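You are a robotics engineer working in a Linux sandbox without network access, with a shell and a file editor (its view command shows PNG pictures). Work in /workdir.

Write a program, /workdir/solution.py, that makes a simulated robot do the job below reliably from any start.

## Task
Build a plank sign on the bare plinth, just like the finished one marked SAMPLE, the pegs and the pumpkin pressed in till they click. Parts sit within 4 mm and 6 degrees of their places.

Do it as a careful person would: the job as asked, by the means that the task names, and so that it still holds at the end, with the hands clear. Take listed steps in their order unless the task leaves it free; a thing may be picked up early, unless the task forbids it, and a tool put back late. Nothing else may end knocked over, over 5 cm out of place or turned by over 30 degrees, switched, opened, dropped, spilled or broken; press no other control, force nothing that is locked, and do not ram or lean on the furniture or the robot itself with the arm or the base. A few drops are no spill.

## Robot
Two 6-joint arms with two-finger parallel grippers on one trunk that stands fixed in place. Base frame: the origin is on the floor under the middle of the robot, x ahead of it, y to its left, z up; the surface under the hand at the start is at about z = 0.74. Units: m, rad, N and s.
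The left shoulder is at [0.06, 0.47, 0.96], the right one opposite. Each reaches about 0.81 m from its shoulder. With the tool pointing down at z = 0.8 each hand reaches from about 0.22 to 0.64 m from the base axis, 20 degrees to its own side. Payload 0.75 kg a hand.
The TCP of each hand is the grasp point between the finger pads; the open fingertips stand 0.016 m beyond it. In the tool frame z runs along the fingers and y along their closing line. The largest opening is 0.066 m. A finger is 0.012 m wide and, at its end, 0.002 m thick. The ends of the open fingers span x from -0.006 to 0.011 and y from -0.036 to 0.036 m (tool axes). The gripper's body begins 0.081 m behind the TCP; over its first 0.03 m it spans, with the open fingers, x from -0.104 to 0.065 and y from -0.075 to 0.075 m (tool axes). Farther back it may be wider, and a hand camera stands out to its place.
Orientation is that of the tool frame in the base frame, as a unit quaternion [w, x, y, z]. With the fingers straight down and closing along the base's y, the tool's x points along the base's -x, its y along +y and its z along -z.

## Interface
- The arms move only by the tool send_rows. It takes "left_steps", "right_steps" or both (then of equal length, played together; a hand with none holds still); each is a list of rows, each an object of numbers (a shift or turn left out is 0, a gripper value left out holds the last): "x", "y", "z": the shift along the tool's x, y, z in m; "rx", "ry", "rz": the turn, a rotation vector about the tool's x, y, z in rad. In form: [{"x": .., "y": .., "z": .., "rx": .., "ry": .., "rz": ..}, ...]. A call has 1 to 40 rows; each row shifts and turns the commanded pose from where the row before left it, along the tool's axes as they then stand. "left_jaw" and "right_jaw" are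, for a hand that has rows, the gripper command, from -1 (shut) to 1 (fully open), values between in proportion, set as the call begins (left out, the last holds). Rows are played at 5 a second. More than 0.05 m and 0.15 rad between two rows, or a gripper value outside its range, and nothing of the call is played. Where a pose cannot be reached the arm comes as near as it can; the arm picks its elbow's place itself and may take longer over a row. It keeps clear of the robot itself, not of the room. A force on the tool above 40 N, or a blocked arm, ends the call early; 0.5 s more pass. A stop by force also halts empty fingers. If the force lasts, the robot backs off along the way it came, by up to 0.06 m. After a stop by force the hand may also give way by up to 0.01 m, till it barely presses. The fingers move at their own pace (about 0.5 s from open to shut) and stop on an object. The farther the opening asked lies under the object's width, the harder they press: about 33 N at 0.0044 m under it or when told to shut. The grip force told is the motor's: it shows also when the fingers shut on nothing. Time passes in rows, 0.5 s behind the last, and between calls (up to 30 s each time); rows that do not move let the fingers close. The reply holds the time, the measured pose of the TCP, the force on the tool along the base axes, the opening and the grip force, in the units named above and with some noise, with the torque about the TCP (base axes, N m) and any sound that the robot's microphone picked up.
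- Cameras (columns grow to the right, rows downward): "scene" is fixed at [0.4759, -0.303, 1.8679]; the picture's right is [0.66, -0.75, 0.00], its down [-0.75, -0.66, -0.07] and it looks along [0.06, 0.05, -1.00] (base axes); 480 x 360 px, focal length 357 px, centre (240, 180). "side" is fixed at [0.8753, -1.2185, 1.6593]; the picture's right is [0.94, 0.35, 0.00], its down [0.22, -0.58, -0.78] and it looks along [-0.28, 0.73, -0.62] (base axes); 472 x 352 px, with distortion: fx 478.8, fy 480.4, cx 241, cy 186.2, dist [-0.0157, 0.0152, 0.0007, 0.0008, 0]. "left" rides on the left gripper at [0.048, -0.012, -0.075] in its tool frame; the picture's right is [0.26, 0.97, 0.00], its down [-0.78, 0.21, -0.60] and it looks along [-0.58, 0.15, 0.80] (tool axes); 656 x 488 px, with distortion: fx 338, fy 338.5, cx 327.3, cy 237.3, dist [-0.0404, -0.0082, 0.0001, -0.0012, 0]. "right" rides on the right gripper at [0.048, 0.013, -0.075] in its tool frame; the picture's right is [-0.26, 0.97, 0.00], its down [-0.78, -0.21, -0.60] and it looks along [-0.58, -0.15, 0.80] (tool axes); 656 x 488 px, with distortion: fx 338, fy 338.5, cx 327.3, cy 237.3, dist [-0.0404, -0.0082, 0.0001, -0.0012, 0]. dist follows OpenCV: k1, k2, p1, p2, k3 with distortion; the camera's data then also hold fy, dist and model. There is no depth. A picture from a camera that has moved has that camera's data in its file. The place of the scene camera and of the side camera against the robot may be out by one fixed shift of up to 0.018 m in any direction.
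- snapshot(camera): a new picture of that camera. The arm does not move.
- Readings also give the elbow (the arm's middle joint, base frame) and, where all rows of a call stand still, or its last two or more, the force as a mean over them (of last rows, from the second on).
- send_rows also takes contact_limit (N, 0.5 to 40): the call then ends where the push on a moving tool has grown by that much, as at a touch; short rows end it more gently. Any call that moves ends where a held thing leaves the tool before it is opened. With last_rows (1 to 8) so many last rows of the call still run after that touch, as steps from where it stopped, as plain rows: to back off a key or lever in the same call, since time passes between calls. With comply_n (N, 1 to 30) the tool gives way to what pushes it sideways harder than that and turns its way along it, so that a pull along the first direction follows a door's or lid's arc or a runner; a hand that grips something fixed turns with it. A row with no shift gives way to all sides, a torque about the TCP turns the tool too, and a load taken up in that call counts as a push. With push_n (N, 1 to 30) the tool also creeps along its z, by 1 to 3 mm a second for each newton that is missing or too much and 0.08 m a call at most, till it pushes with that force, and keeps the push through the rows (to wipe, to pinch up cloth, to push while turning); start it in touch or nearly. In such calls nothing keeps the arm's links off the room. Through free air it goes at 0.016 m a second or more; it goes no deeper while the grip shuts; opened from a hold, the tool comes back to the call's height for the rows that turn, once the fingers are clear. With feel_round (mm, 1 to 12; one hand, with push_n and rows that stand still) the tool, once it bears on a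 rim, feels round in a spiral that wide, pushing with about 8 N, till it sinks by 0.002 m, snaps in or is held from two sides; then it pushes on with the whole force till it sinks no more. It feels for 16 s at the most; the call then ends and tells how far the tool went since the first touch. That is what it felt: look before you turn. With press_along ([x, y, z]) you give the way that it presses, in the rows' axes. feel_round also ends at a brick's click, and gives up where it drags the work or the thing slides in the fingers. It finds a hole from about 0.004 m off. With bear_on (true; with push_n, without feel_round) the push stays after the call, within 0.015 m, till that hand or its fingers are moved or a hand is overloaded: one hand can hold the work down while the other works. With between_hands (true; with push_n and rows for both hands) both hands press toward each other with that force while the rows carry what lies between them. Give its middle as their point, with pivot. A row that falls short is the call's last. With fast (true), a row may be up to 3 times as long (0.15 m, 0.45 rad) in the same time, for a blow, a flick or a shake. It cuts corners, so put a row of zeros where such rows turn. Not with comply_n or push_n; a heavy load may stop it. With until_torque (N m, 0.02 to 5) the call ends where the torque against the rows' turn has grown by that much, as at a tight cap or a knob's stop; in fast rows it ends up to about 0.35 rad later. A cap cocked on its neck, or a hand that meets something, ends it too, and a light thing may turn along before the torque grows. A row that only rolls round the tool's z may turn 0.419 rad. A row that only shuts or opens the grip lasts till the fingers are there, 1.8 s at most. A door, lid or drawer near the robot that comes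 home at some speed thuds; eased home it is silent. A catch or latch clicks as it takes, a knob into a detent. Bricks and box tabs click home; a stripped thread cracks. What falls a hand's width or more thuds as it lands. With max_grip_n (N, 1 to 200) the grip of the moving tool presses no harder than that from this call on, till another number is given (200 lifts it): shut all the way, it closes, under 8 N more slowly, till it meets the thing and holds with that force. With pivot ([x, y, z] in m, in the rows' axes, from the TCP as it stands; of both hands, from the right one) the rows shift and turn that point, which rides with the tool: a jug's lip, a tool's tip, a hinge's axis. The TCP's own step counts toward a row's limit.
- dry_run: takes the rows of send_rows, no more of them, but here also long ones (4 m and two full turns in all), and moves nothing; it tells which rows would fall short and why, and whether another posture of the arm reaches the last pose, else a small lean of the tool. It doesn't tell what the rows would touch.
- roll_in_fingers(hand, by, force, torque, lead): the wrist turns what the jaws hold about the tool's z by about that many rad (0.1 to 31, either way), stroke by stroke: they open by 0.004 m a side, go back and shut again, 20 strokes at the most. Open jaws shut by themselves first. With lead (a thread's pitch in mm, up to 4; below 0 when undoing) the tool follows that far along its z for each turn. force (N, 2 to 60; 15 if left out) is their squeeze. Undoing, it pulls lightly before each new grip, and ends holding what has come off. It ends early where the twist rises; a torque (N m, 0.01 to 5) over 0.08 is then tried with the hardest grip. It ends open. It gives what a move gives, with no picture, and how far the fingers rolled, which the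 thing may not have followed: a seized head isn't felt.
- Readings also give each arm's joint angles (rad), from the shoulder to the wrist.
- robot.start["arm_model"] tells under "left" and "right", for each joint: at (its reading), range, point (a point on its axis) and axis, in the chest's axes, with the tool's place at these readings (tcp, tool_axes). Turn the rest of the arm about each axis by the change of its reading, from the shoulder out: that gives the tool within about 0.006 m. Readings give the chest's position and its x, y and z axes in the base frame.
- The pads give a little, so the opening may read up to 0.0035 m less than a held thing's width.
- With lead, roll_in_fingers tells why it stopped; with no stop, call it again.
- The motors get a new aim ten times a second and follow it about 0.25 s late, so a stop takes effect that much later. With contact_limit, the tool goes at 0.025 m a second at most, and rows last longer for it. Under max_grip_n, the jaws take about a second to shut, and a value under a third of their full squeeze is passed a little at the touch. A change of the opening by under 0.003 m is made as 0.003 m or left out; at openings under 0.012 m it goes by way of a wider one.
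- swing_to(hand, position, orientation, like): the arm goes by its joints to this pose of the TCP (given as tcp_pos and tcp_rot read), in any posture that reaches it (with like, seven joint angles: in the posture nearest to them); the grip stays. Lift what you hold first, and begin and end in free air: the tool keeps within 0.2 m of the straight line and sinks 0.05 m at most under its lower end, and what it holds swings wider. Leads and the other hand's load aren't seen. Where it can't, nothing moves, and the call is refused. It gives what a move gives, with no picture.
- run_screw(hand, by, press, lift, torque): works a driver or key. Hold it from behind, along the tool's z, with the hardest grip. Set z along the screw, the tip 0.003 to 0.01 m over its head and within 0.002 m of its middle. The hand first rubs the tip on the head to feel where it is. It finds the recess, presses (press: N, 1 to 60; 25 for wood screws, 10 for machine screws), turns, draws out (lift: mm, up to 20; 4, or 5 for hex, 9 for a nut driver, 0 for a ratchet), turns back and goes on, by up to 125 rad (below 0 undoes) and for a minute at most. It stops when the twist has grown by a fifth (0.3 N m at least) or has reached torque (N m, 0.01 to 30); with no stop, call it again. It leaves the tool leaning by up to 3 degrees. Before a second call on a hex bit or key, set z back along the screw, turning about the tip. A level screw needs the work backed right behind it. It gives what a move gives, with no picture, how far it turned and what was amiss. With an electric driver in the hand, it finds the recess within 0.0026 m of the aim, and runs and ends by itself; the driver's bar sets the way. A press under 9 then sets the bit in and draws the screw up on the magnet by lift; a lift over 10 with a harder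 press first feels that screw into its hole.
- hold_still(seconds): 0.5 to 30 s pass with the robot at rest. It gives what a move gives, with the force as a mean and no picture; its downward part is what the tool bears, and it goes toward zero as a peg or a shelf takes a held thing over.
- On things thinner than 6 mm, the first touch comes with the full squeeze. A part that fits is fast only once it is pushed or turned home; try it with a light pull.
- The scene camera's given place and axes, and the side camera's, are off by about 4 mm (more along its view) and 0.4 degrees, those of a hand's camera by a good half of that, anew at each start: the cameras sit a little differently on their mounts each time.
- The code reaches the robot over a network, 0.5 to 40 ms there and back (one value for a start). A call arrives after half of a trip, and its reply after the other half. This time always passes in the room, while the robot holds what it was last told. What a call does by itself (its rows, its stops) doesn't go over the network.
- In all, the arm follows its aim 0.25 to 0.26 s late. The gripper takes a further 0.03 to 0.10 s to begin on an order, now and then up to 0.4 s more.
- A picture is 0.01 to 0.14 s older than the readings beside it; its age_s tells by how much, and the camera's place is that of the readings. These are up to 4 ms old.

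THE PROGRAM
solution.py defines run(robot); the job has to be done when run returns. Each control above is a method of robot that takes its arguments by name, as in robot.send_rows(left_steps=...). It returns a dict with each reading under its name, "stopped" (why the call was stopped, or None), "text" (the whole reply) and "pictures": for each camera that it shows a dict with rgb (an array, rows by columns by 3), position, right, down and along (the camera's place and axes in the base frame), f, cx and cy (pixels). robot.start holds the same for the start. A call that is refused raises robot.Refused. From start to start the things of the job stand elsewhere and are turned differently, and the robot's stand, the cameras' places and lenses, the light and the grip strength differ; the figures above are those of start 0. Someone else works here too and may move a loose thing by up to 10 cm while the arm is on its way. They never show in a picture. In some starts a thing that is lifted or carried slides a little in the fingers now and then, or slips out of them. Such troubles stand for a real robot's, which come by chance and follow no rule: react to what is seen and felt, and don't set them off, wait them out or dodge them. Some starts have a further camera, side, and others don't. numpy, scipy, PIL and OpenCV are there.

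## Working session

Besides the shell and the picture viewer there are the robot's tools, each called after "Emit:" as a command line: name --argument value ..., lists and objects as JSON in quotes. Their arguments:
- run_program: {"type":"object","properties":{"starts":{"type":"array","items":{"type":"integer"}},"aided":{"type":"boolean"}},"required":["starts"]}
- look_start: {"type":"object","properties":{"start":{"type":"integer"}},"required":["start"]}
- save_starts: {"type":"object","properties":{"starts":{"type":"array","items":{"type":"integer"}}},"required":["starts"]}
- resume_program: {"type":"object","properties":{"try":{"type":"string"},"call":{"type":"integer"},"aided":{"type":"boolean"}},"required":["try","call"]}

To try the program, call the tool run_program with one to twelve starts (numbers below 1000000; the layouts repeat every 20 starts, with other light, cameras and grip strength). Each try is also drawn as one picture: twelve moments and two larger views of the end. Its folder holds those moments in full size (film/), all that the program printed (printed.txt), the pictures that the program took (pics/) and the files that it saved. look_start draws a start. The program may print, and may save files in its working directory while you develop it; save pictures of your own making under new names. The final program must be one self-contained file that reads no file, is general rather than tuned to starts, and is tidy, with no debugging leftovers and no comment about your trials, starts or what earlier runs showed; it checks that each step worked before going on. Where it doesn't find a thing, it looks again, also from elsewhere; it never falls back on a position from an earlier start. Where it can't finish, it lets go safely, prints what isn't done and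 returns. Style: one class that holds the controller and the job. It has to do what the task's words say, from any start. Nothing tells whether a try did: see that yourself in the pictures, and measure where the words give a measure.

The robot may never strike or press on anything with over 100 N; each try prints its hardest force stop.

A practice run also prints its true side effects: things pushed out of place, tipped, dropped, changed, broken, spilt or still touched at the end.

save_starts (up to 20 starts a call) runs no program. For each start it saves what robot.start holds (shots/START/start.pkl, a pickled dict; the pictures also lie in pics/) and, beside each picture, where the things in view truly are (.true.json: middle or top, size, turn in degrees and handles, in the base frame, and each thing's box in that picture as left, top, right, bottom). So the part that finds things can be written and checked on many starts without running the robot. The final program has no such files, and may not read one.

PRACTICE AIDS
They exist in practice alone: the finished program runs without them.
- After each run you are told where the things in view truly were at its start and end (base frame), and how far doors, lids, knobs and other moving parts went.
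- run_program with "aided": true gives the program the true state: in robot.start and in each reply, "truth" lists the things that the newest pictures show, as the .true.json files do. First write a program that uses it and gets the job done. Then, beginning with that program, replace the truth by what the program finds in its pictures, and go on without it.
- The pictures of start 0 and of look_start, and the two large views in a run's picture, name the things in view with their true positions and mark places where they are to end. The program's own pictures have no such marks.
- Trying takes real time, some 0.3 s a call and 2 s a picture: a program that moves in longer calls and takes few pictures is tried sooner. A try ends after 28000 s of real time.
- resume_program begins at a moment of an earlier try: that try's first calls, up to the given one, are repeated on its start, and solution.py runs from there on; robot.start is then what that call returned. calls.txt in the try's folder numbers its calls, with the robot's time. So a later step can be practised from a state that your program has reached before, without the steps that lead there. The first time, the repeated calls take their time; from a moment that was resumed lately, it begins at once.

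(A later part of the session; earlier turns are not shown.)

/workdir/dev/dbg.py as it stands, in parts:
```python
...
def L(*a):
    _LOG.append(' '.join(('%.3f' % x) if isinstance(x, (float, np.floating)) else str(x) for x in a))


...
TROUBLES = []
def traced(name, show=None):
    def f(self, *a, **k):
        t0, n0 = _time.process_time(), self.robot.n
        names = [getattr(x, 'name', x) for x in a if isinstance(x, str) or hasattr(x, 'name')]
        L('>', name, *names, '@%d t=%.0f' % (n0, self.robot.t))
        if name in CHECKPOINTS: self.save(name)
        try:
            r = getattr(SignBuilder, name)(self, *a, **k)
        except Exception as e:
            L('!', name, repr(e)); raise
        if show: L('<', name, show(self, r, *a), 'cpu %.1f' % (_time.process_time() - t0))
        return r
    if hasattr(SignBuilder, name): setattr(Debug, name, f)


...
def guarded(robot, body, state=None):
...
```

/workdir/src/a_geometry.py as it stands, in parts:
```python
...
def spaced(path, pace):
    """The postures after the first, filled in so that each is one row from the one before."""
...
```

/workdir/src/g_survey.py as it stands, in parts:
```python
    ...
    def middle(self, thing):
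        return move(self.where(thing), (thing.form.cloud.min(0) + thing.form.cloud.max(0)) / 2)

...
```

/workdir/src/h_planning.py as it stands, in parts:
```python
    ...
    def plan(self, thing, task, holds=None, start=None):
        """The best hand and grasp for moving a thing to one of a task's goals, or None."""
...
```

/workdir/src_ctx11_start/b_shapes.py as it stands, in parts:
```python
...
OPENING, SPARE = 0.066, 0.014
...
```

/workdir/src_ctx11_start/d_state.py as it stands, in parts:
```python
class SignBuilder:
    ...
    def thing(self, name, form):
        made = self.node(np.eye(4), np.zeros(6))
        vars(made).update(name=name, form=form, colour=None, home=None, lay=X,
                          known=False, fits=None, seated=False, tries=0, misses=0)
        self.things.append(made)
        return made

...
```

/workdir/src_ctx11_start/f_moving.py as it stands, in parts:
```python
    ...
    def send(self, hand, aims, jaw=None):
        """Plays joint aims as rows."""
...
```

```bash
cd /workdir && cat > dev/x8.py <<'EOF'

FILM = False
class Dropper(Debug):
    def slip(self, hand):
        L('** DROP', self.arms[hand].held.name, self.robot.n, np.round(self.middle(self.arms[hand].held), 3)); TROUBLES.append('**%d %s' % (self.robot.n, self.arms[hand].held.name))
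        self.robot.send_rows(**{hand + '_steps': [{}] * 3, hand + '_jaw': float(min(1, 2 * (self.arms[hand].width + .012) / OPENING - 1))})
        self.robot.send_rows(**{hand + '_steps': [{}] * 3, hand + '_jaw': -1})
        self.armed = None

    def pick(self, plan):
        super().pick(plan)
        n = plan.thing.name; self.picks[n] = self.picks.get(n, 0) + 1
        self.armed = self.drops.get((n, self.picks[n]))
        if self.armed == 'lift': self.slip(plan.hand); self.send(plan.hand, [self.arms[plan.hand].sent])

    def follow(self, hand, path, pace=1.0, tremble=0, push=None):
        if self.armed == 'way' and self.arms[hand].held and not tremble:
            P = spaced([self.arms[hand].q] + list(path), pace); k = max(1, int(len(P) * self.luck.uniform(.2, .8)))
            super().follow(hand, P[:k], pace); self.slip(hand); path = P[k:k + 1] or P[-1:]
        super().follow(hand, path, pace, tremble, push)

def run(robot):
    global Debug
    luck = np.random.default_rng(int(robot.start['pictures']['scene']['rgb'].sum()))
    options = [('post', 1), ('post', 2), ('plank', 1), ('plank', 3), ('plank', 4), ('rail', 1), ('peg', 1), ('pumpkin', 1)]
    Dropper.luck, Dropper.picks, Dropper.armed = luck, {}, None
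    Dropper.drops = {options[k]: luck.choice(['lift', 'way']) for k in luck.choice(8, 2, replace=False, p=[.15, .15, .12, .12, .12, .16, .1, .08])}
    print({k: str(v) for k, v in Dropper.drops.items()})
    Debug = Dropper
    guarded(robot, lambda b: b.run())
EOF
grep -n "super()" dev/dbg.py | head -3; sed -i 's/setattr(Debug, name, f)/setattr(Debug, name, f)/' dev/dbg.py; dev/build.sh dev/x8.py; sed -n 140,191p src/a_geometry.py
```

```text
49:            super().__init__(Spy(robot))
71:        super().study(view)
80:        r = super().attempt(step, *things)
2620 solution.py
    """The twist about the origin that each joint makes, one column a joint."""
    axes = frames[np.arange(6), :3, [2, 1, 1, 0, 1, 0]]
    return np.vstack([np.cross(frames[:6, :3, 3], axes).T, axes.T])


def angles(T):
    """Joint angles, elbow up, for tool poses from the shoulder; the arm straight if too far."""
    x, y, z = np.moveaxis(T[..., :3, 3] - T[..., :3, 2] * WRIST, -1, 0)
    cosine = (x * x + y * y + z * z - UPPER_ARM ** 2 - FOREARM ** 2) / (2 * UPPER_ARM * FOREARM)
    bend, waist = np.arccos(np.clip(cosine, -1, 1)), np.arctan2(y, x)
    lean = np.arctan2(np.hypot(x, y), z) - np.arctan2(FOREARM * np.sin(bend), UPPER_ARM + FOREARM * np.cos(bend))
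    c, s, up, out = np.cos(waist), np.sin(waist), np.cos(lean + bend), np.sin(lean + bend)
    fore = np.stack([c * out, s * out, up, -s, c, 0 * c, -c * up, -s * up, out], -1)
    M = fore.reshape(fore.shape[:-1] + (3, 3)) @ T[..., :3, :3]
    return np.stack([waist, lean - CRANK, bend + CRANK, np.arctan2(M[..., 1, 2], -M[..., 2, 2]),
                     np.arccos(np.clip(M[..., 0, 2], -1, 1)), np.arctan2(M[..., 0, 1], -M[..., 0, 0])], -1)


def strain(q):
    """How awkward postures are: infinite beyond the joints' limits, small well within them."""
    room = np.minimum(q - LOWEST, HIGHEST - q)
    return np.where((room > 0).all(-1), np.exp(-np.maximum(room, 0) / 0.17) @ (1, 1, 2, 1, 1, 1), np.inf)


def friction(q):
    """How far from each joint its aim has to lie to bear the arm, and within what band of that it sticks."""
    load = 23 * np.sin(q[1] + CRANK) + 13 * np.sin(q[1] + q[2]) + 2
    return np.array([[0, 1.5 - load, -5, 0, 0, 0], [2.5, 4.5 + 0.58 * abs(load), 8, 2, 2, 0]]) / 1000


def pointing(place, heading, tilt=0.0, roll=0.0):
    """A tool pose with the fingers down, then tilted toward the heading, then rolled."""
    return shift(place) @ turn(heading * Z) @ turn((np.pi - tilt) * Y) @ turn(roll * Z)


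def spaced(path, pace):
    """The postures after the first, filled in so that each is one row from the one before."""
    found = []
    for a, b in zip(path, path[1:]):
        count = 1
        while True:
            steps = [a + (b - a) * k / count for k in range(count + 1)]
            tools = np.array([links(q)[6] for q in steps])
            shifts = np.linalg.norm(np.diff(tools[:, :3, 3], axis=0), axis=1)
            turns = np.linalg.norm(np.diff(tools[:, :3, :3], axis=0), axis=(1, 2)) / np.sqrt(2)
            excess = max(shifts.max() / 0.04, turns.max() / 0.12, np.abs(b - a).max() / count / 0.15) / pace
            if excess <= 1:
                break
            count = max(count + 1, int(count * excess))
        found += steps[1:]
    return found
```

Emit:
run_program --starts '[160,161,162,163,164,166,169,170,173,174,177,178]' --aided true

```text
start 160: the program ran to its end; ended at 1232 s after 485 calls; force stops 0; side effects: none; picture: runs/054_start160/film.png
truly, at the start (base frame, m): bare sign plinth middle [0.633, -0.251, 0.753], turned 167.0 degrees; grooved post middle [0.547, -0.42, 0.856], turned 178.0 degrees; grooved post middle [0.544, -0.51, 0.856], turned -92.0 degrees; green plank middle [0.445, 0.119, 0.764], turned -116.0 degrees; orange plank middle [0.538, 0.073, 0.764], turned -116.0 degrees; white plank middle [0.352, 0.165, 0.764], turned -116.0 degrees; red plank middle [0.492, 0.096, 0.764], turned -116.0 degrees; yellow plank middle [0.398, 0.142, 0.764], turned -116.0 degrees; sign cap rail middle [0.423, -0.215, 0.748], turned 103.0 degrees; cream pumpkin peg middle [0.335, -0.114, 0.754], turned 62.0 degrees; cream pumpkin peg middle [0.445, -0.678, 0.754], turned -60.0 degrees; orange wooden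 pumpkin middle [0.371, -0.27, 0.758], turned -170.0 degrees; plank rack middle [0.445, 0.119, 0.746], turned -116.0 degrees; post and peg rack middle [0.496, -0.464, 0.758], turned -92.0 degrees
truly, at the end (base frame, m): bare sign plinth middle [0.348, -0.03, 0.753], turned 150.0 degrees; grooved post middle [0.25, 0.001, 0.846], turned -30.0 degrees; grooved post middle [0.424, -0.098, 0.846], turned 151.0 degrees; green plank middle [0.338, -0.049, 0.784], turned 150.0 degrees; orange plank middle [0.336, -0.049, 0.82], turned 150.0 degrees; white plank middle [0.338, -0.049, 0.856], turned 150.0 degrees; red plank middle [0.337, -0.049, 0.892], turned 150.0 degrees; yellow plank middle [0.337, -0.049, 0.928], turned 150.0 degrees; sign cap rail middle [0.338, -0.049, 0.955], turned 150.0 degrees; cream pumpkin peg middle [0.428, -0.101, 0.962], turned -73.0 degrees; cream pumpkin peg middle [0.247, 0.003, 0.964], turned -178.0 degrees; orange wooden pumpkin middle [0.287, 0.035, 0.777], turned -27.0 degrees; post and peg rack middle [0.496, -0.464, 0.758], turned -92.0 degrees
{('pumpkin', 1): 'lift', ('rail', 1): 'way'}
The sign is built.
['**71 rail', '74:the rail has slipped', '74:the rail is not where it should be', '**122 pumpkin', '125:the pumpkin has slipped', '125:the pumpkin is not where it should be', "160:the pumpkin doesn't click", "259:the post doesn't find its hole"]
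calls 485 sim 1232 real 1652 cpu 142

start 161: the program ran to its end; ended at 1241 s after 470 calls; force stops 0; side effects: none; picture: runs/054_start161/film.png
truly, at the start (base frame, m): bare sign plinth middle [0.584, -0.041, 0.753], turned -1.0 degrees; grooved post middle [0.421, -0.238, 0.856], turned -172.0 degrees; grooved post middle [0.434, -0.327, 0.856], turned -82.0 degrees; green plank middle [0.475, 0.261, 0.764], turned -88.0 degrees; orange plank middle [0.579, 0.265, 0.764], turned -88.0 degrees; white plank middle [0.371, 0.256, 0.764], turned -88.0 degrees; red plank middle [0.527, 0.263, 0.764], turned -88.0 degrees; yellow plank middle [0.423, 0.259, 0.764], turned -88.0 degrees; sign cap rail middle [0.364, 0.004, 0.748], turned -72.0 degrees; cream pumpkin peg middle [0.539, -0.467, 0.754], turned -149.0 degrees; cream pumpkin peg middle [0.305, -0.369, 0.774], turned 99.0 degrees; orange wooden pumpkin middle [0.271, -0.313, 0.762], turned -38.0 degrees; post and peg rack middle [0.378, -0.289, 0.758], turned -82.0 degrees; plank rack middle [0.475, 0.261, 0.746], turned -88.0 degrees
truly, at the end (base frame, m): bare sign plinth middle [0.346, 0.012, 0.753], turned -2.0 degrees; grooved post middle [0.247, 0.038, 0.846], turned -2.0 degrees; grooved post middle [0.447, 0.03, 0.846], turned 178.0 degrees; green plank middle [0.347, 0.034, 0.784], turned -2.0 degrees; orange plank middle [0.347, 0.034, 0.82], turned -2.0 degrees; white plank middle [0.347, 0.034, 0.856], turned -2.0 degrees; red plank middle [0.346, 0.034, 0.892], turned -2.0 degrees; yellow plank middle [0.347, 0.034, 0.928], turned -2.0 degrees; sign cap rail middle [0.347, 0.035, 0.955], turned 178.0 degrees; cream pumpkin peg middle [0.451, 0.03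, 0.962], turned -48.0 degrees; cream pumpkin peg middle [0.243, 0.038, 0.962], turned -79.0 degrees; orange wooden pumpkin middle [0.43, -0.017, 0.777], turned -16.0 degrees
{('post', 1): 'lift', ('peg', 1): 'way'}
The sign is built.
['98:the right arm was stopped: stopped in row 8 (right hand): the held thi', '99:the pumpkin is not where it should be', '**161 post', '**377 peg', '380:the peg has slipped', '380:the peg is not where it should be']
calls 470 sim 1241 real 1701 cpu 141

start 162: the program ran to its end; ended at 583 s after 200 calls; force stops 0; side effects: none; picture: runs/054_start162/film.png
truly, at the start (base frame, m): bare sign plinth middle [0.637, 0.091, 0.753], turned -5.0 degrees; grooved post middle [0.606, -0.154, 0.856], turned 157.0 degrees; grooved post middle [0.572, -0.237, 0.856], turned -113.0 degrees; green plank middle [0.506, 0.375, 0.764], turned -77.0 degrees; orange plank middle [0.607, 0.398, 0.764], turned -77.0 degrees; white plank middle [0.404, 0.353, 0.764], turned -77.0 degrees; red plank middle [0.557, 0.387, 0.764], turned -77.0 degrees; yellow plank middle [0.455, 0.364, 0.764], turned -77.0 degrees; sign cap rail middle [0.32, 0.077, 0.748], turned 27.0 degrees; cream pumpkin peg middle [0.363, -0.111, 0.754], turned -135.0 degrees; cream pumpkin peg middle [0.31, -0.261, 0.754], turned 20.0 degrees; orange wooden pumpkin middle [0.256, 0.051, 0.778], turned 159.0 degrees; post and peg rack middle [0.543, -0.176, 0.758], turned -113.0 degrees; plank rack middle [0.506, 0.375, 0.746], turned -77.0 degrees
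truly, at the end (base frame, m): bare sign plinth middle [0.354, 0.045, 0.753], turned 26.0 degrees; grooved post middle [0.377, -0.019, 0.774], turned 116.0 degrees; grooved post middle [0.572, -0.237, 0.856], turned -113.0 degrees; green plank middle [0.506, 0.375, 0.764], turned -77.0 degrees; orange plank middle [0.607, 0.398, 0.764], turned -77.0 degrees; white plank middle [0.404, 0.353, 0.764], turned -77.0 degrees; red plank middle [0.557, 0.387, 0.764], turned -77.0 degrees; yellow plank middle [0.455, 0.364, 0.764], turned -77.0 degrees; sign cap rail middle [0.323, 0.543, 0.748], turned 60.0 degrees; cream pumpkin peg middle [0.401, -0.177, 0.754], turned 108.0 degrees; cream pumpkin peg middle [0.31, -0.261, 0.754], turned 20.0 degrees; orange wooden pumpkin middle [0.442, 0.058, 0.777], turned 44.0 degrees
{('post', 2): 'lift', ('post', 1): 'way'}
Not set in: post, post, plank, plank, plank, plank, plank, rail, peg, peg (a post's groove can't be made out).
['93:the pumpkin has shifted', '**128 post', '131:the post has slipped', '131:the post is not where it should be', "156:a post's groove can't be made out", "166:a post's groove can't be made out", "175:a post's groove can't be made out", "183:a post's groove can't be made out", "191:a post's groove can't be made out", "199:a post's groove can't be made out"]
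calls 200 sim 583 real 733 cpu 77

start 163: the program ran to its end; ended at 53 s after 19 calls; force stops 0; side effects: none; picture: runs/054_start163/film.png
truly, at the start (base frame, m): bare sign plinth middle [0.693, -0.223, 0.753], turned -130.0 degrees; grooved post middle [0.435, -0.421, 0.856], turned -157.0 degrees; grooved post middle [0.47, -0.504, 0.856], turned -67.0 degrees; green plank middle [0.503, 0.124, 0.764], turned -85.0 degrees; orange plank middle [0.606, 0.133, 0.764], turned -85.0 degrees; white plank middle [0.399, 0.115, 0.764], turned -85.0 degrees; red plank middle [0.554, 0.128, 0.764], turned -85.0 degrees; yellow plank middle [0.451, 0.12, 0.764], turned -85.0 degrees; sign cap rail middle [0.498, -0.184, 0.748], turned -95.0 degrees; cream pumpkin peg middle [0.366, -0.045, 0.754], turned 124.0 degrees; cream pumpkin peg middle [0.588, -0.448, 0.754], turned -8.0 degrees; orange wooden pumpkin middle [0.416, -0.266, 0.762], turned -62.0 degrees; plank rack middle [0.503, 0.124, 0.746], turned -85.0 degrees
truly, at the end (base frame, m): bare sign plinth middle [0.693, -0.223, 0.753], turned -130.0 degrees; grooved post middle [0.435, -0.421, 0.856], turned -157.0 degrees; grooved post middle [0.47, -0.504, 0.856], turned -67.0 degrees; green plank middle [0.503, 0.124, 0.764], turned -85.0 degrees; orange plank middle [0.606, 0.133, 0.764], turned -85.0 degrees; white plank middle [0.399, 0.115, 0.764], turned -85.0 degrees; red plank middle [0.554, 0.128, 0.764], turned -85.0 degrees; yellow plank middle [0.451, 0.12, 0.764], turned -85.0 degrees; sign cap rail middle [0.498, -0.184, 0.748], turned -95.0 degrees; cream pumpkin peg middle [0.366, -0.045, 0.754], turned 124.0 degrees; cream pumpkin peg middle [0.588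, -0.448, 0.754], turned -8.0 degrees; orange wooden pumpkin middle [0.416, -0.266, 0.762], turned -62.0 degrees; post and peg rack middle [0.406, -0.482, 0.758], turned -67.0 degrees
{('plank', 1): 'way', ('pumpkin', 1): 'lift'}
Not set in: post, post, plank, plank, plank, plank, plank, rail, peg, peg, pumpkin (the plank rack is nowhere to be seen).
['17:the plank rack is nowhere to be seen']
calls 19 sim 53 real 89 cpu 14

start 164: the program ran to its end; ended at 665 s after 241 calls; force stops 0; side effects: none; picture: runs/054_start164/film.png
truly, at the start (base frame, m): bare sign plinth middle [0.567, -0.079, 0.753], turned -76.0 degrees; grooved post middle [0.516, -0.357, 0.856], turned -179.0 degrees; grooved post middle [0.518, -0.447, 0.856], turned -89.0 degrees; green plank middle [0.527, 0.235, 0.764], turned -76.0 degrees; orange plank middle [0.628, 0.26, 0.764], turned -76.0 degrees; white plank middle [0.426, 0.21, 0.764], turned -76.0 degrees; red plank middle [0.577, 0.248, 0.764], turned -76.0 degrees; yellow plank middle [0.476, 0.223, 0.764], turned -76.0 degrees; sign cap rail middle [0.339, -0.125, 0.748], turned 132.0 degrees; cream pumpkin peg middle [0.31, -0.349, 0.754], turned 20.0 degrees; cream pumpkin peg middle [0.55, -0.294, 0.754], turned 113.0 degrees; orange wooden pumpkin middle [0.501, -0.547, 0.762], turned 4.0 degrees; post and peg rack middle [0.467, -0.403, 0.758], turned -89.0 degrees; plank rack middle [0.527, 0.235, 0.746], turned -76.0 degrees
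truly, at the end (base frame, m): bare sign plinth middle [0.363, -0.012, 0.753], turned -9.0 degrees; grooved post middle [0.268, 0.026, 0.846], turned -10.0 degrees; grooved post middle [0.466, -0.007, 0.846], turned 171.0 degrees; green plank middle [0.505, 0.093, 0.744], turned 19.0 degrees; orange plank middle [0.628, 0.26, 0.764], turned -76.0 degrees; white plank middle [0.42, 0.209, 0.763], turned -76.0 degrees; red plank middle [0.577, 0.248, 0.764], turned -76.0 degrees; yellow plank middle [0.476, 0.223, 0.764], turned -76.0 degrees; sign cap rail middle [0.404, -0.168, 0.748], turned 129.0 degrees; cream pumpkin peg middle [0.31, -0.349, 0.754], turned 20.0 degrees; cream pumpkin peg middle [0.55, -0.294, 0.754], turned 113.0 degrees; orange wooden pumpkin middle [0.443, -0.052, 0.777], turned -52.0 degrees; post and peg rack middle [0.467, -0.403, 0.758], turned -89.0 degrees
{('plank', 1): 'way', ('plank', 3): 'lift'}
Not set in: plank, plank, plank, plank, plank, rail, peg, peg (the plank can't be moved to a better place).
['49:the rail is not where it should be', '**161 plank', '164:the plank has slipped', '164:the plank is not where it should be', '193:the plank is nowhere to be seen', '214:the plank is nowhere to be seen', "239:the plank can't be moved to a better place"]
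calls 241 sim 665 real 878 cpu 107

start 166: the program ran to its end; ended at 671 s after 228 calls; force stops 0; side effects: none; picture: runs/054_start166/film.png
truly, at the start (base frame, m): bare sign plinth middle [0.58, -0.11, 0.753], turned 60.0 degrees; grooved post middle [0.485, -0.361, 0.856], turned -179.0 degrees; grooved post middle [0.487, -0.451, 0.856], turned -89.0 degrees; green plank middle [0.502, 0.213, 0.764], turned -86.0 degrees; orange plank middle [0.606, 0.219, 0.764], turned -86.0 degrees; white plank middle [0.398, 0.206, 0.764], turned -86.0 degrees; red plank middle [0.554, 0.216, 0.764], turned -86.0 degrees; yellow plank middle [0.45, 0.209, 0.764], turned -86.0 degrees; sign cap rail middle [0.32, -0.057, 0.748], turned -123.0 degrees; cream pumpkin peg middle [0.327, -0.254, 0.754], turned 148.0 degrees; cream pumpkin peg middle [0.653, -0.416, 0.754], turned -168.0 degrees; orange wooden pumpkin middle [0.329, -0.537, 0.762], turned -127.0 degrees; plank rack middle [0.502, 0.213, 0.746], turned -86.0 degrees; post and peg rack middle [0.436, -0.407, 0.758], turned -89.0 degrees
truly, at the end (base frame, m): bare sign plinth middle [0.283, 0.029, 0.753], turned 89.0 degrees; grooved post middle [0.469, -0.246, 0.753], turned -139.0 degrees; grooved post middle [0.263, 0.129, 0.846], turned -91.0 degrees; green plank middle [0.502, 0.213, 0.764], turned -86.0 degrees; orange plank middle [0.606, 0.219, 0.764], turned -86.0 degrees; white plank middle [0.398, 0.206, 0.764], turned -86.0 degrees; red plank middle [0.554, 0.216, 0.764], turned -86.0 degrees; yellow plank middle [0.45, 0.209, 0.764], turned -86.0 degrees; sign cap rail middle [0.511, -0.653, 0.748], turned -180.0 degrees; cream pumpkin peg middle [0.327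, -0.254, 0.754], turned 148.0 degrees; cream pumpkin peg middle [0.653, -0.416, 0.754], turned -168.0 degrees; orange wooden pumpkin middle [0.31, 0.113, 0.777], turned -103.0 degrees; post and peg rack middle [0.438, -0.423, 0.758], turned -99.0 degrees
{('post', 2): 'way', ('pumpkin', 1): 'lift'}
Not set in: post, plank, plank, plank, plank, plank, rail, peg, peg (the post can't be moved to a better place).
['**86 pumpkin', '89:the pumpkin has slipped', '89:the pumpkin is not where it should be', '**174 post', "184:the post can't be made out in the hand", "194:the post can't be made out in the hand", '208:the post is not where it should be', "227:the post can't be moved to a better place"]
calls 228 sim 671 real 905 cpu 112

start 169: the program ran to its end; ended at 1219 s after 452 calls; force stops 1, the hardest at 40 N; side effects: none; picture: runs/054_start169/film.png
truly, at the start (base frame, m): bare sign plinth middle [0.627, -0.101, 0.753], turned 91.0 degrees; grooved post middle [0.617, -0.313, 0.856], turned 178.0 degrees; grooved post middle [0.614, -0.403, 0.856], turned -92.0 degrees; green plank middle [0.539, 0.232, 0.764], turned -76.0 degrees; orange plank middle [0.64, 0.258, 0.764], turned -76.0 degrees; white plank middle [0.439, 0.207, 0.764], turned -76.0 degrees; red plank middle [0.59, 0.245, 0.764], turned -76.0 degrees; yellow plank middle [0.489, 0.22, 0.764], turned -76.0 degrees; sign cap rail middle [0.295, -0.19, 0.748], turned 74.0 degrees; cream pumpkin peg middle [0.389, -0.153, 0.754], turned -166.0 degrees; cream pumpkin peg middle [0.5, -0.458, 0.774], turned -56.0 degrees; orange wooden pumpkin middle [0.5, -0.207, 0.762], turned 48.0 degrees; plank rack middle [0.539, 0.232, 0.746], turned -76.0 degrees
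truly, at the end (base frame, m): bare sign plinth middle [0.317, 0.084, 0.753], turned 93.0 degrees; grooved post middle [0.289, 0.183, 0.846], turned -87.0 degrees; grooved post middle [0.301, -0.017, 0.846], turned 94.0 degrees; green plank middle [0.295, 0.083, 0.784], turned 94.0 degrees; orange plank middle [0.294, 0.083, 0.82], turned 94.0 degrees; white plank middle [0.295, 0.083, 0.856], turned 93.0 degrees; red plank middle [0.295, 0.083, 0.892], turned 93.0 degrees; yellow plank middle [0.295, 0.082, 0.928], turned 94.0 degrees; sign cap rail middle [0.294, 0.083, 0.955], turned -86.0 degrees; cream pumpkin peg middle [0.301, -0.021, 0.963], turned -67.0 degrees; cream pumpkin peg middle [0.289, 0.186, 0.963], turned 83.0 degrees; orange wooden pumpkin middle [0.338, 0.171, 0.777], turned -126.0 degrees
{('plank', 4): 'lift', ('post', 1): 'lift'}
The sign is built.
['**122 post', "134:the post can't be made out in the hand", "142:the post can't be made out in the hand", '144:the right arm was stopped: stopped in row 9 (right hand): the force on', '216:the plank has shifted', '**274 plank', '277:the plank has slipped', '277:the plank is not where it should be', '361:the peg is not where it should be', '407:the peg is not where it should be']
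calls 452 sim 1219 real 1660 cpu 160

start 170: the program ran to its end; ended at 970 s after 335 calls; force stops 0; side effects: none; picture: runs/054_start170/film.png
truly, at the start (base frame, m): bare sign plinth middle [0.596, -0.111, 0.753], turned -172.0 degrees; grooved post middle [0.535, -0.355, 0.856], turned 180.0 degrees; grooved post middle [0.535, -0.445, 0.856], turned -90.0 degrees; green plank middle [0.455, 0.094, 0.764], turned -95.0 degrees; orange plank middle [0.559, 0.085, 0.764], turned -95.0 degrees; white plank middle [0.351, 0.102, 0.764], turned -95.0 degrees; red plank middle [0.507, 0.089, 0.764], turned -95.0 degrees; yellow plank middle [0.403, 0.098, 0.764], turned -95.0 degrees; sign cap rail middle [0.571, -0.255, 0.748], turned 179.0 degrees; cream pumpkin peg middle [0.332, -0.303, 0.754], turned -166.0 degrees; cream pumpkin peg middle [0.497, -0.537, 0.754], turned -9.0 degrees; orange wooden pumpkin middle [0.326, -0.19, 0.762], turned -117.0 degrees; plank rack middle [0.455, 0.094, 0.746], turned -95.0 degrees; post and peg rack middle [0.485, -0.4, 0.758], turned -90.0 degrees
truly, at the end (base frame, m): bare sign plinth middle [0.265, 0.036, 0.753], turned 87.0 degrees; grooved post middle [0.248, 0.137, 0.846], turned -93.0 degrees; grooved post middle [0.238, -0.063, 0.846], turned 87.0 degrees; green plank middle [0.243, 0.036, 0.784], turned 87.0 degrees; orange plank middle [0.243, 0.036, 0.82], turned 87.0 degrees; white plank middle [0.318, 0.066, 0.803], turned -165.0 degrees; red plank middle [0.51, 0.092, 0.764], turned -95.0 degrees; yellow plank middle [0.412, 0.101, 0.763], turned -95.0 degrees; sign cap rail middle [0.571, -0.255, 0.748], turned 179.0 degrees; cream pumpkin peg middle [0.332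, -0.303, 0.754], turned -166.0 degrees; cream pumpkin peg middle [0.497, -0.537, 0.754], turned -9.0 degrees; orange wooden pumpkin middle [0.295, 0.12, 0.777], turned -116.0 degrees
{('plank', 3): 'lift', ('plank', 4): 'way'}
Not set in: plank, plank, plank, rail, peg, peg (the plank is not where it should be).
['108:the pumpkin has shifted', '**243 plank', '246:the plank has slipped', '246:the plank is not where it should be', '**263 plank', '266:the plank has slipped', '266:the plank is not where it should be', '284:the plank is not where it should be', '295:the plank is not where it should be', '305:the plank is not where it should be', '317:the plank is not where it should be', '334:the plank is not where it should be']
calls 335 sim 970 real 1206 cpu 141

start 173: the program ran to its end; ended at 1940 s after 678 calls; force stops 0; side effects: none; picture: runs/054_start173/film.png
truly, at the start (base frame, m): bare sign plinth middle [0.574, 0.047, 0.753], turned 123.0 degrees; grooved post middle [0.596, -0.2, 0.856], turned -153.0 degrees; grooved post middle [0.637, -0.28, 0.856], turned -63.0 degrees; green plank middle [0.511, 0.335, 0.764], turned -97.0 degrees; orange plank middle [0.614, 0.323, 0.764], turned -97.0 degrees; white plank middle [0.408, 0.348, 0.764], turned -97.0 degrees; red plank middle [0.563, 0.329, 0.764], turned -97.0 degrees; yellow plank middle [0.46, 0.342, 0.764], turned -97.0 degrees; sign cap rail middle [0.279, 0.079, 0.748], turned 94.0 degrees; cream pumpkin peg middle [0.267, -0.23, 0.754], turned -116.0 degrees; cream pumpkin peg middle [0.396, 0.05, 0.754], turned 126.0 degrees; orange wooden pumpkin middle [0.372, -0.126, 0.762], turned 170.0 degrees; plank rack middle [0.511, 0.335, 0.746], turned -97.0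 degrees; post and peg rack middle [0.572, -0.262, 0.758], turned -63.0 degrees
truly, at the end (base frame, m): bare sign plinth middle [0.282, 0.047, 0.753], turned 89.0 degrees; grooved post middle [0.42, 0.137, 0.753], turned -95.0 degrees; grooved post middle [0.637, -0.28, 0.856], turned -63.0 degrees; green plank middle [0.511, 0.335, 0.764], turned -97.0 degrees; orange plank middle [0.614, 0.323, 0.764], turned -97.0 degrees; white plank middle [0.408, 0.348, 0.764], turned -97.0 degrees; red plank middle [0.563, 0.329, 0.764], turned -97.0 degrees; yellow plank middle [0.46, 0.342, 0.764], turned -97.0 degrees; sign cap rail middle [0.446, -0.419, 0.748], turned 120.0 degrees; cream pumpkin peg middle [0.267, -0.23, 0.754], turned -116.0 degrees; cream pumpkin peg middle [0.476, 0.553, 0.754], turned 22.0 degrees; orange wooden pumpkin middle [0.267, 0.149, 0.787], turned 123.0 degrees
{('plank', 3): 'lift', ('pumpkin', 1): 'way'}
Not set in: post, post, plank, plank, plank, plank, plank, rail, peg, peg, pumpkin (the post can't be moved to a better place).
['**101 pumpkin', '104:the pumpkin has slipped', '104:the pumpkin is not where it should be', '185:the pumpkin is nowhere to be seen', '273:the pumpkin is nowhere to be seen', '355:the pumpkin is nowhere to be seen', '442:the pumpkin is nowhere to be seen', '517:the pumpkin is nowhere to be seen', '587:the pumpkin is nowhere to be seen', "644:the post doesn't find its hole", '645:there is no place to lay the post down', '659:the post is not where it should be']
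calls 678 sim 1940 real 2420 cpu 421

start 174: the program ran to its end; ended at 430 s after 151 calls; force stops 0; side effects: none; picture: runs/054_start174/film.png
truly, at the start (base frame, m): bare sign plinth middle [0.621, -0.067, 0.753], turned -70.0 degrees; grooved post middle [0.535, -0.355, 0.856], turned 180.0 degrees; grooved post middle [0.535, -0.445, 0.856], turned -90.0 degrees; green plank middle [0.493, 0.239, 0.764], turned -97.0 degrees; orange plank middle [0.596, 0.226, 0.764], turned -97.0 degrees; white plank middle [0.389, 0.252, 0.764], turned -97.0 degrees; red plank middle [0.544, 0.233, 0.764], turned -97.0 degrees; yellow plank middle [0.441, 0.246, 0.764], turned -97.0 degrees; sign cap rail middle [0.438, -0.057, 0.748], turned 96.0 degrees; cream pumpkin peg middle [0.352, -0.296, 0.754], turned -165.0 degrees; cream pumpkin peg middle [0.685, -0.401, 0.754], turned -63.0 degrees; orange wooden pumpkin middle [0.342, -0.42, 0.762], turned 0.0 degrees; post and peg rack middle [0.485, -0.4, 0.758], turned -90.0 degrees; plank rack middle [0.493, 0.239, 0.746], turned -97.0 degrees
truly, at the end (base frame, m): bare sign plinth middle [0.358, 0.002, 0.753], turned -10.0 degrees; grooved post middle [0.535, -0.355, 0.856], turned -180.0 degrees; grooved post middle [0.726, -0.216, 0.753], turned -96.0 degrees; green plank middle [0.493, 0.239, 0.764], turned -97.0 degrees; orange plank middle [0.596, 0.226, 0.764], turned -97.0 degrees; white plank middle [0.389, 0.252, 0.764], turned -97.0 degrees; red plank middle [0.544, 0.233, 0.764], turned -97.0 degrees; yellow plank middle [0.441, 0.246, 0.764], turned -97.0 degrees; sign cap rail middle [0.362, -0.153, 0.748], turned 150.0 degrees; cream pumpkin peg middle [0.352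, -0.296, 0.754], turned -165.0 degrees; cream pumpkin peg middle [0.685, -0.401, 0.754], turned -63.0 degrees; orange wooden pumpkin middle [0.437, -0.038, 0.777], turned -87.0 degrees
{('post', 1): 'way', ('plank', 4): 'way'}
Not set in: post, post, plank, plank, plank, plank, plank, rail, peg, peg (the post can't be moved to a better place).
['**127 post', '130:the post has slipped', '130:the post is not where it should be', "150:the post can't be moved to a better place"]
calls 151 sim 430 real 562 cpu 59

start 177: the program ran to its end; ended at 652 s after 203 calls; force stops 0; side effects: none; picture: runs/054_start177/film.png
truly, at the start (base frame, m): bare sign plinth middle [0.586, -0.16, 0.753], turned 21.0 degrees; grooved post middle [0.535, -0.355, 0.856], turned 180.0 degrees; grooved post middle [0.535, -0.445, 0.856], turned -90.0 degrees; green plank middle [0.565, 0.244, 0.764], turned -89.0 degrees; orange plank middle [0.669, 0.245, 0.764], turned -89.0 degrees; white plank middle [0.461, 0.243, 0.764], turned -89.0 degrees; red plank middle [0.617, 0.245, 0.764], turned -89.0 degrees; yellow plank middle [0.513, 0.244, 0.764], turned -89.0 degrees; sign cap rail middle [0.41, 0.004, 0.748], turned 0.0 degrees; cream pumpkin peg middle [0.36, -0.296, 0.754], turned 55.0 degrees; cream pumpkin peg middle [0.72, -0.324, 0.754], turned -59.0 degrees; orange wooden pumpkin middle [0.354, -0.452, 0.762], turned 160.0 degrees; post and peg rack middle [0.485, -0.4, 0.758], turned -90.0 degrees; plank rack middle [0.565, 0.244, 0.746], turned -89.0 degrees
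truly, at the end (base frame, m): bare sign plinth middle [0.228, 0.065, 0.753], turned 44.0 degrees; grooved post middle [0.358, -0.141, 0.753], turned -32.0 degrees; grooved post middle [0.284, 0.15, 0.846], turned -136.0 degrees; green plank middle [0.565, 0.244, 0.764], turned -89.0 degrees; orange plank middle [0.669, 0.245, 0.764], turned -89.0 degrees; white plank middle [0.461, 0.243, 0.764], turned -89.0 degrees; red plank middle [0.617, 0.245, 0.764], turned -89.0 degrees; yellow plank middle [0.513, 0.244, 0.764], turned -89.0 degrees; sign cap rail middle [0.421, 0.443, 0.748], turned 179.0 degrees; cream pumpkin peg middle [0.35, -0.288, 0.754], turned 140.0 degrees; cream pumpkin peg middle [0.72, -0.324, 0.754], turned -59.0 degrees; orange wooden pumpkin middle [0.307, 0.104, 0.777], turned -47.0 degrees
{('post', 2): 'lift', ('plank', 3): 'lift'}
Not set in: post, plank, plank, plank, plank, plank, rail, peg, peg (the post can't be moved to a better place).
['**140 post', '155:the plinth is not where it should be', "172:the post can't be made out in the hand", '185:the post is not where it should be', "202:the post can't be moved to a better place"]
calls 203 sim 652 real 900 cpu 108

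start 178: the program ran to its end; ended at 324 s after 113 calls; force stops 0; side effects: none; picture: runs/054_start178/film.png
truly, at the start (base frame, m): bare sign plinth middle [0.402, -0.121, 0.753], turned -17.0 degrees; grooved post middle [0.563, -0.457, 0.856], turned -159.0 degrees; grooved post middle [0.594, -0.542, 0.856], turned -69.0 degrees; green plank middle [0.56, 0.138, 0.764], turned -113.0 degrees; orange plank middle [0.655, 0.097, 0.764], turned -113.0 degrees; white plank middle [0.464, 0.179, 0.764], turned -113.0 degrees; red plank middle [0.608, 0.117, 0.764], turned -113.0 degrees; yellow plank middle [0.512, 0.158, 0.764], turned -113.0 degrees; sign cap rail middle [0.329, -0.398, 0.748], turned 77.0 degrees; cream pumpkin peg middle [0.668, -0.219, 0.754], turned -110.0 degrees; cream pumpkin peg middle [0.466, -0.253, 0.754], turned 25.0 degrees; orange wooden pumpkin middle [0.679, -0.57, 0.762], turned 16.0 degrees; plank rack middle [0.56, 0.138, 0.746], turned -113.0 degrees; post and peg rack middle [0.532, -0.517, 0.758], turned -69.0 degrees
truly, at the end (base frame, m): bare sign plinth middle [0.289, 0.041, 0.753], turned 94.0 degrees; grooved post middle [0.717, -0.353, 0.753], turned -103.0 degrees; grooved post middle [0.594, -0.542, 0.856], turned -69.0 degrees; green plank middle [0.53, 0.154, 0.764], turned -114.0 degrees; orange plank middle [0.626, 0.112, 0.764], turned -114.0 degrees; white plank middle [0.434, 0.198, 0.764], turned -114.0 degrees; red plank middle [0.578, 0.133, 0.764], turned -114.0 degrees; yellow plank middle [0.483, 0.175, 0.764], turned -114.0 degrees; sign cap rail middle [0.329, -0.398, 0.748], turned 77.0 degrees; cream pumpkin peg middle [0.516, 0.022, 0.764], turned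 147.0 degrees; cream pumpkin peg middle [0.464, -0.248, 0.754], turned 97.0 degrees; orange wooden pumpkin middle [0.679, -0.57, 0.762], turned 16.0 degrees; post and peg rack middle [0.532, -0.517, 0.758], turned -69.0 degrees
{('post', 1): 'way', ('plank', 1): 'lift'}
Not set in: post, post, plank, plank, plank, plank, plank, rail, peg, peg, pumpkin (the post can't be moved to a better place).
['71:the pumpkin is not where it should be', "78:the pumpkin can't be moved to a better place", '**87 post', '90:the post has slipped', '90:the post is not where it should be', "112:the post can't be moved to a better place"]
calls 113 sim 324 real 434 cpu 55
```

```bash
cd /workdir && cat runs/054_start163/log.txt | cut -c1-150 | head -30; ls runs/054_start163/pics | head -20; cd dev; python - <<'EOF'
import cv2,glob,numpy as np
fs=sorted(glob.glob('/workdir/runs/054_start163/pics/*scene*.png'))+sorted(glob.glob('/workdir/runs/052_start143/pics/*scene*.png'))[:2]
print(fs)
ims=[cv2.resize(cv2.imread(f),None,fx=1.5,fy=1.5) for f in (fs[1],fs[-1])]
cv2.imwrite('a.png',np.hstack(ims))
EOF
```

```text
> survey @0 t=0
> find sample @5 t=10
< find (True, array([0.791, 0.076, 0.74 ]), -76) cpu 1.9
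> find post rack @5 t=10
< find (True, array([0.481, 0.111, 0.74 ]), -86) cpu 1.3
> find plank rack @5 t=10
< find (False, array([0., 0., 0.]), 0) cpu 0.8
> find plinth @5 t=10
< find (True, array([ 0.7  , -0.232,  0.74 ]), -130) cpu 0.8
> find rail @5 t=10
< find (True, array([ 0.505, -0.192,  0.748]), 85) cpu 1.0
  see 5 left d 10.4mm 2.1deg ok: 1 bad: ['post', 'post']
  see 5 right d 6.5mm 3.3deg ok: 2 bad: ['post rack']
> search plank rack @5 t=10
> find plank rack @5 t=10
< find (False, array([0., 0., 0.]), 0) cpu 0.7
  see 7 right d 0.0mm 0.0deg ok: 0 bad: []
> find plank rack @7 t=21
< find (False, array([0., 0., 0.]), 0) cpu 0.8
  see 9 right d 2.4mm 0.1deg ok: 1 bad: []
> find plank rack @9 t=24
< find (False, array([0., 0., 0.]), 0) cpu 0.8
  see 11 right d 1.1mm 0.2deg ok: 1 bad: ['post rack']
> find plank rack @11 t=27
< find (False, array([0., 0., 0.]), 0) cpu 0.6
  see 13 right d 1.0mm 0.2deg ok: 2 bad: ['post rack', 'post', 'post']
> find plank rack @13 t=33
< find (False, array([0., 0., 0.]), 0) cpu 0.5
  see 15 left d 7.8mm 1.3deg ok: 1 bad: ['post']
> find plank rack @15 t=38
000_left.json
000_left.png
000_right.json
000_right.png
000_scene.json
000_scene.png
000_side.json
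000_side.png
006_scene.json
006_scene.png
009_right.json
009_right.png
011_right.json
011_right.png
014_right.json
014_right.png
017_right.json
017_right.png
020_left.json
020_left.png
['/workdir/runs/054_start163/pics/000_scene.png', '/workdir/runs/054_start163/pics/006_scene.png', '/workdir/runs/052_start143/pics/000_scene.png', '/workdir/runs/052_start143/pics/007_scene.png']
```

View /workdir/dev/a.png

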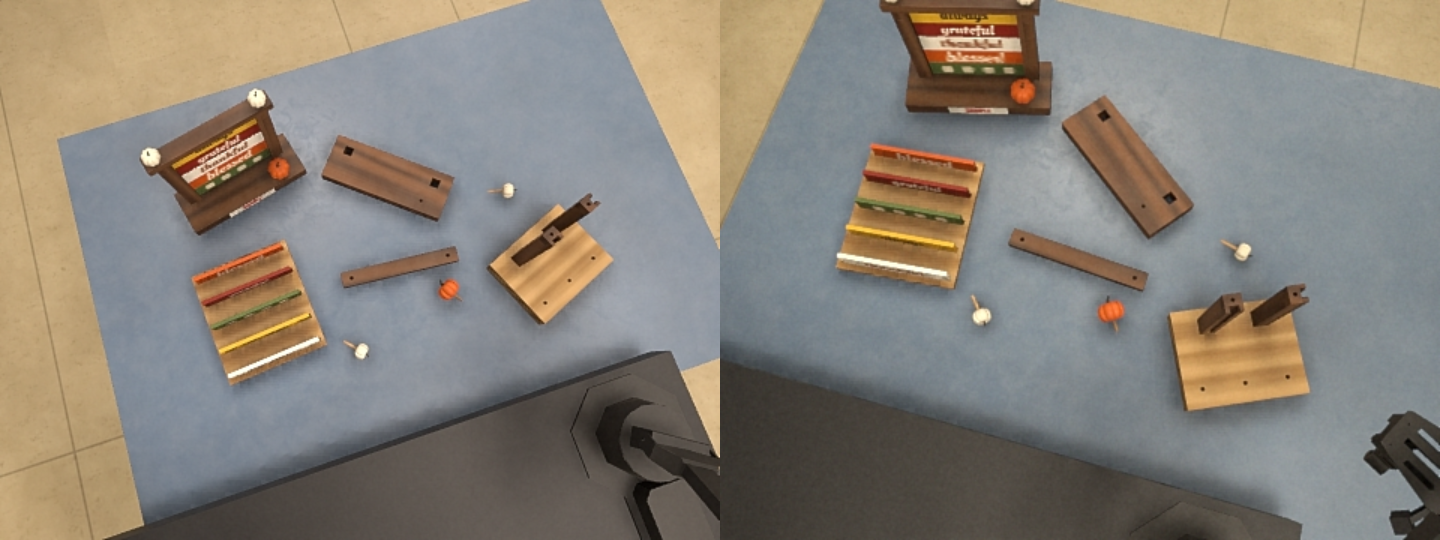

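```bash
cd /workdir && ls shots | tr '\n' ' '; ls shots/3 shots/3/pics; cat runs/054_start163/pics/006_scene.json; head -c 700 shots/3/pics/000_scene.true.json; ls runs | wc -l; sed -n 1,155p src/c_pictures.py
```

```text
0 1 10 11 12 13 14 15 16 17 18 19 2 3 4 5 6 7 8 9 shots/3:
pics
start.pkl

shots/3/pics:
000_left.json
000_left.png
000_left.true.json
000_right.json
000_right.png
000_right.true.json
000_scene.json
000_scene.png
000_scene.true.json
000_side.json
000_side.png
000_side.true.json
{"position": [0.3426, -0.0511, 1.7699], "right": [-0.3128, -0.9498, 0.0], "down": [-0.9334, 0.3074, -0.1851], "along": [0.1758, -0.0579, -0.9827], "f": 326.6, "cx": 240.0, "cy": 180.0, "age_s": 0.112}{"time_s": 0.0, "things": [{"name": "bare sign plinth", "centre": [0.693, -0.223, 0.753], "size": [0.27, 0.1, 0.026], "yaw": -130.0, "tilt": 0, "foot_top_z": [0.74, 0.766], "box": [302, 125, 348, 219]}, {"name": "grooved post", "centre": [0.435, -0.421, 0.856], "size": [0.026, 0.026, 0.203], "yaw": -157.0, "tilt": 0, "foot_top_z": [0.754, 0.957], "box": [302, 268, 327, 291]}, {"name": "grooved post", "centre": [0.47, -0.504, 0.856], "size": [0.026, 0.026, 0.203], "yaw": -67.0, "tilt": 0, "foot_top_z": [0.754, 0.957], "box": [335, 285, 365, 307]}, {"name": "green plank", "centre": [0.503, 0.124, 0.764], "size": [0.19, 0.008, 0.036], "yaw": -85.0, "tilt": 0, "foot_top_z": [0.746, 0.782], "box"116

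# ---------------------------------------------------------------- pictures

def tints(rgb):
    r, g, b = np.moveaxis(np.log(rgb + 12), -1, 0)
    return np.stack([r - b, r + b - 2 * g, (r + g + b) * 0.35 / 3], -1)


def likeness(tint, colour):
    """How much of this colour, from 0 to 1, is mixed with the table's."""
    colour = np.float32(colour)
    part = tint @ colour / (colour @ colour)
    rest = tint - np.clip(part, 0, 1.25)[..., None] * colour
    return np.clip(part, 0, 1) * np.exp(-(rest ** 2).sum(-1) / (0.02 + 0.05 * (colour @ colour)))


def camera_pose(picture):
    u, _, vt = np.linalg.svd(np.array([picture["right"], picture["down"], picture["along"]]).T)
    return pose(u @ vt, picture["position"])


def project(lens, points):
    """Pixels of points given in the camera's frame."""
    depth = np.maximum(points[..., 2], 1e-3)
    x, y = points[..., 0] / depth, points[..., 1] / depth
    k1, k2, p1, p2, k3 = lens.get("dist", (0, 0, 0, 0, 0))
    r = np.minimum(x * x + y * y, 2.0)
    gain = 1 + r * (k1 + r * (k2 + r * k3))
    return np.stack([lens["cx"] + lens["f"] * (x * gain + 2 * p1 * x * y + p2 * (r + 2 * x * x)),
                     lens["cy"] + lens.get("fy", lens["f"]) * (y * gain + p1 * (r + 2 * y * y) + 2 * p2 * x * y)], -1)


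def in_picture(lens, points):
    pixels, (rows, columns) = project(lens, points), lens["rgb"].shape[:2]
    return (points[..., 2] > 0.02) & (pixels > 4).all(-1) & (pixels < (columns - 5, rows - 5)).all(-1)


def sample(image, pixels):
    grid = pixels.astype(np.float32).reshape(len(pixels), -1, 2)
    parts = [cv2.remap(image, grid[k:k + 30000], None, cv2.INTER_LINEAR, borderMode=cv2.BORDER_REPLICATE)
             for k in range(0, len(grid), 30000)]
    return np.concatenate(parts).reshape(pixels.shape[:-1] + image.shape[2:])


def hidden(eye, points, planes):
    """Whether one of the bodies cuts the line of sight to each point."""
    planes = planes[(heights(eye[None], planes)[0] > 0).any(1)]
    at_eye, at_point = heights(eye[None], planes), heights(points, planes)
    which, body = np.nonzero(~((at_eye > 0) & (at_point > 0)).any(2))
    a, b = at_eye[0, body], at_point[which, body]
    cut = a / np.where(a == b, 1e-9, a - b)
    crossed = np.where(a > 0, cut, 0).max(1) < np.where(b > 0, cut, 1).min(1)
    return np.bincount(which[crossed], minlength=len(points)) > 0


def grown(planes, margin):
    return planes - (0, 0, 0, margin)


def contour(form, eye):
    """The edges that face an eye: points, steps along them, edge numbers, model error."""
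    if not form.pieces:
        beads = form.beads
        sight = unit(eye - beads[:, :3])
        facing = np.maximum((sight * beads[:, 6:9]).sum(1), (sight * beads[:, 9:12]).sum(1))
        beads = beads[facing > 0.03]
        return beads[:, :3], beads[:, 3:6], beads[:, 12].astype(int), np.zeros(len(beads))
    sight, found = turn(swing(unit(-eye), Z))[:3, :3], []

    def flatten(points):
        ahead = (points - eye) @ sight.T
        return np.float32(1000 * ahead[:, :2] / ahead[:, 2:])

    for piece, slop in zip(form.pieces, (0.0006, 0.0001)):
        hull = piece[cv2.convexHull(flatten(piece), returnPoints=False).ravel()]
        for a, b in zip(hull, np.roll(hull, -1, 0)):
            count = int(np.linalg.norm(b - a) / 0.0007) + 1
            found += [(*(a + (b - a) * (k + 0.5) / count), *(b - a) / count, len(found) if count > 12 else slop > ROUGH, slop)
                      for k in range(count)]
    found, head = np.array(found), cv2.convexHull(flatten(form.pieces[0]))
    covered = np.array([cv2.pointPolygonTest(head, tuple(at), False) > 0 for at in flatten(found[:, :3]).tolist()])
    ahead = (found[:, 2] < -form.half_height) & (eye[2] < -form.half_height)
    found = found[(found[:, 7] > ROUGH) | ~covered | ahead]
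    return found[:, :3], found[:, 3:6], found[:, 6].astype(int), found[:, 7]


def edge_maps(rgb):
    """Edge strength across each of eight directions."""
    image = cv2.GaussianBlur(rgb, (0, 0), 1.0)
    level = cv2.GaussianBlur(image.mean(2), (0, 0), 3) + 30
    gx, gy = cv2.Sobel(image, -1, 1, 0) / 8, cv2.Sobel(image, -1, 0, 1) / 8
    xx, xy, yy = (cv2.GaussianBlur((a * b).sum(2), (0, 0), 0.8) / level ** 2
                  for a, b in ((gx, gx), (gx, gy), (gy, gy)))
    angle = np.arange(8, dtype=np.float32)[:, None, None] * np.float32(np.pi / 8)
    across = np.cos(angle) ** 2 * xx + np.sin(2 * angle) * xy + np.sin(angle) ** 2 * yy
    power = np.sqrt(np.maximum(across, 0)) - 1.5 * np.sqrt(np.maximum(xx + yy - across, 0))
    power = np.maximum(power - 0.01, 0)
    return np.ascontiguousarray(np.moveaxis(power / (power + 0.05), 0, -1))


def find_edges(rgb, pixels, normals, reach):
    """Places and strengths of the edges met along each normal."""
    steps = np.arange(-reach - 1.5, reach + 1.6, 0.5)
    line = pixels[:, None] + steps[None, :, None] * normals[:, None]
    tangents = (normals[:, ::-1] * (1, -1))[:, None]
    cut = sum(sample(rgb, line + k * tangents) for k in (-1.5, -0.5, 0.5, 1.5)) / 4
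    slope = np.linalg.norm(cut[:, 4:] - cut[:, :-4] + cut[:, 3:-1] - cut[:, 1:-3], axis=2) / 3
    level = (cut[:, 4:] + cut[:, :-4]).mean(2) / 2 + 30
    a, b, c = slope[:, :-2], slope[:, 1:-1], slope[:, 2:]
    power = np.where((b >= a) & (b > c), b / level[:, 1:-1], 0)
    power[power < np.maximum(0.035, 0.25 * power.max(1, keepdims=True))] = 0
    return steps[3:-3] + np.clip(0.25 * (a - c) / np.minimum(a - 2 * b + c, -1e-6), -0.5, 0.5), power


def weighed(marks, weight):
    """What each point of an outline tells of the unknowns, less what a slight swelling of a thing would explain."""
    told, swelling = marks.across.T * weight, marks.swell.T * weight
    return told - told @ marks.swell / (1 + np.diag(swelling @ marks.swell)) @ swelling


def climb(score, mean, spread, rng, first=600, rounds=5):
    """Cross-entropy search for the best score; score takes one guess a row."""
    root, best = np.diag(spread), mean
    for count in [first] + [300] * rounds:
        guesses = np.vstack([best, mean + rng.standard_normal((count, len(mean))) @ root.T])
        marks = score(guesses)
        elite = guesses[np.argsort(-marks)[:24]]
        best, mean = elite[0], elite[:8].mean(0)
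        root = np.linalg.cholesky(np.atleast_2d(np.cov(elite.T)) + np.diag(np.square(spread) / 400))
    return best, marks.max()


def probes(parts, rng):
    """Points in and around the coloured bodies of a resting thing: (colour, points, weights)."""
    bodies = [(colour or body.colour, move(T, body.points), move(T, skin(body, 0.004)))
              for form, T, colour in parts for body in form.solids if colour or body.colour]
    found, whole = [], 1 + 0.35 * (len(bodies) - 1)
    for number, (colour, corners, surface) in enumerate(bodies):
        middle, size = corners.mean(0), np.ptp(corners, axis=0)
        inner = surface[rng.integers(len(surface), size=int(10 + 140 * size.max()))] - middle
        inner = middle + inner * np.maximum(1 - 0.006 / size, 0.3)
        weights = np.full(len(inner), (0.35 if number else 1) / whole / len(inner))
        found.append((colour, inner, weights))
        if corners[:, 2].min() > 0.02 or size[2] > 0.06:
            continue
        hull = corners[ConvexHull(corners[:, :2]).vertices, :2]
        sides = np.roll(hull, -1, 0) - hull
        run = np.r_[0, np.cumsum(np.linalg.norm(sides, axis=1))]
        at = (np.arange(len(inner)) + 0.5) * run[-1] / len(inner)
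        k = np.searchsorted(run, at) - 1
        ring = hull[k] + unit(sides[k]) * (at - run[k])[:, None]
        ring += unit(sides[k])[:, ::-1] * (1, -1) * (0.005 + 0.15 * size[2])
        found.append((colour, np.c_[ring, np.full(len(ring), middle[2])], -weights))
    return found
```

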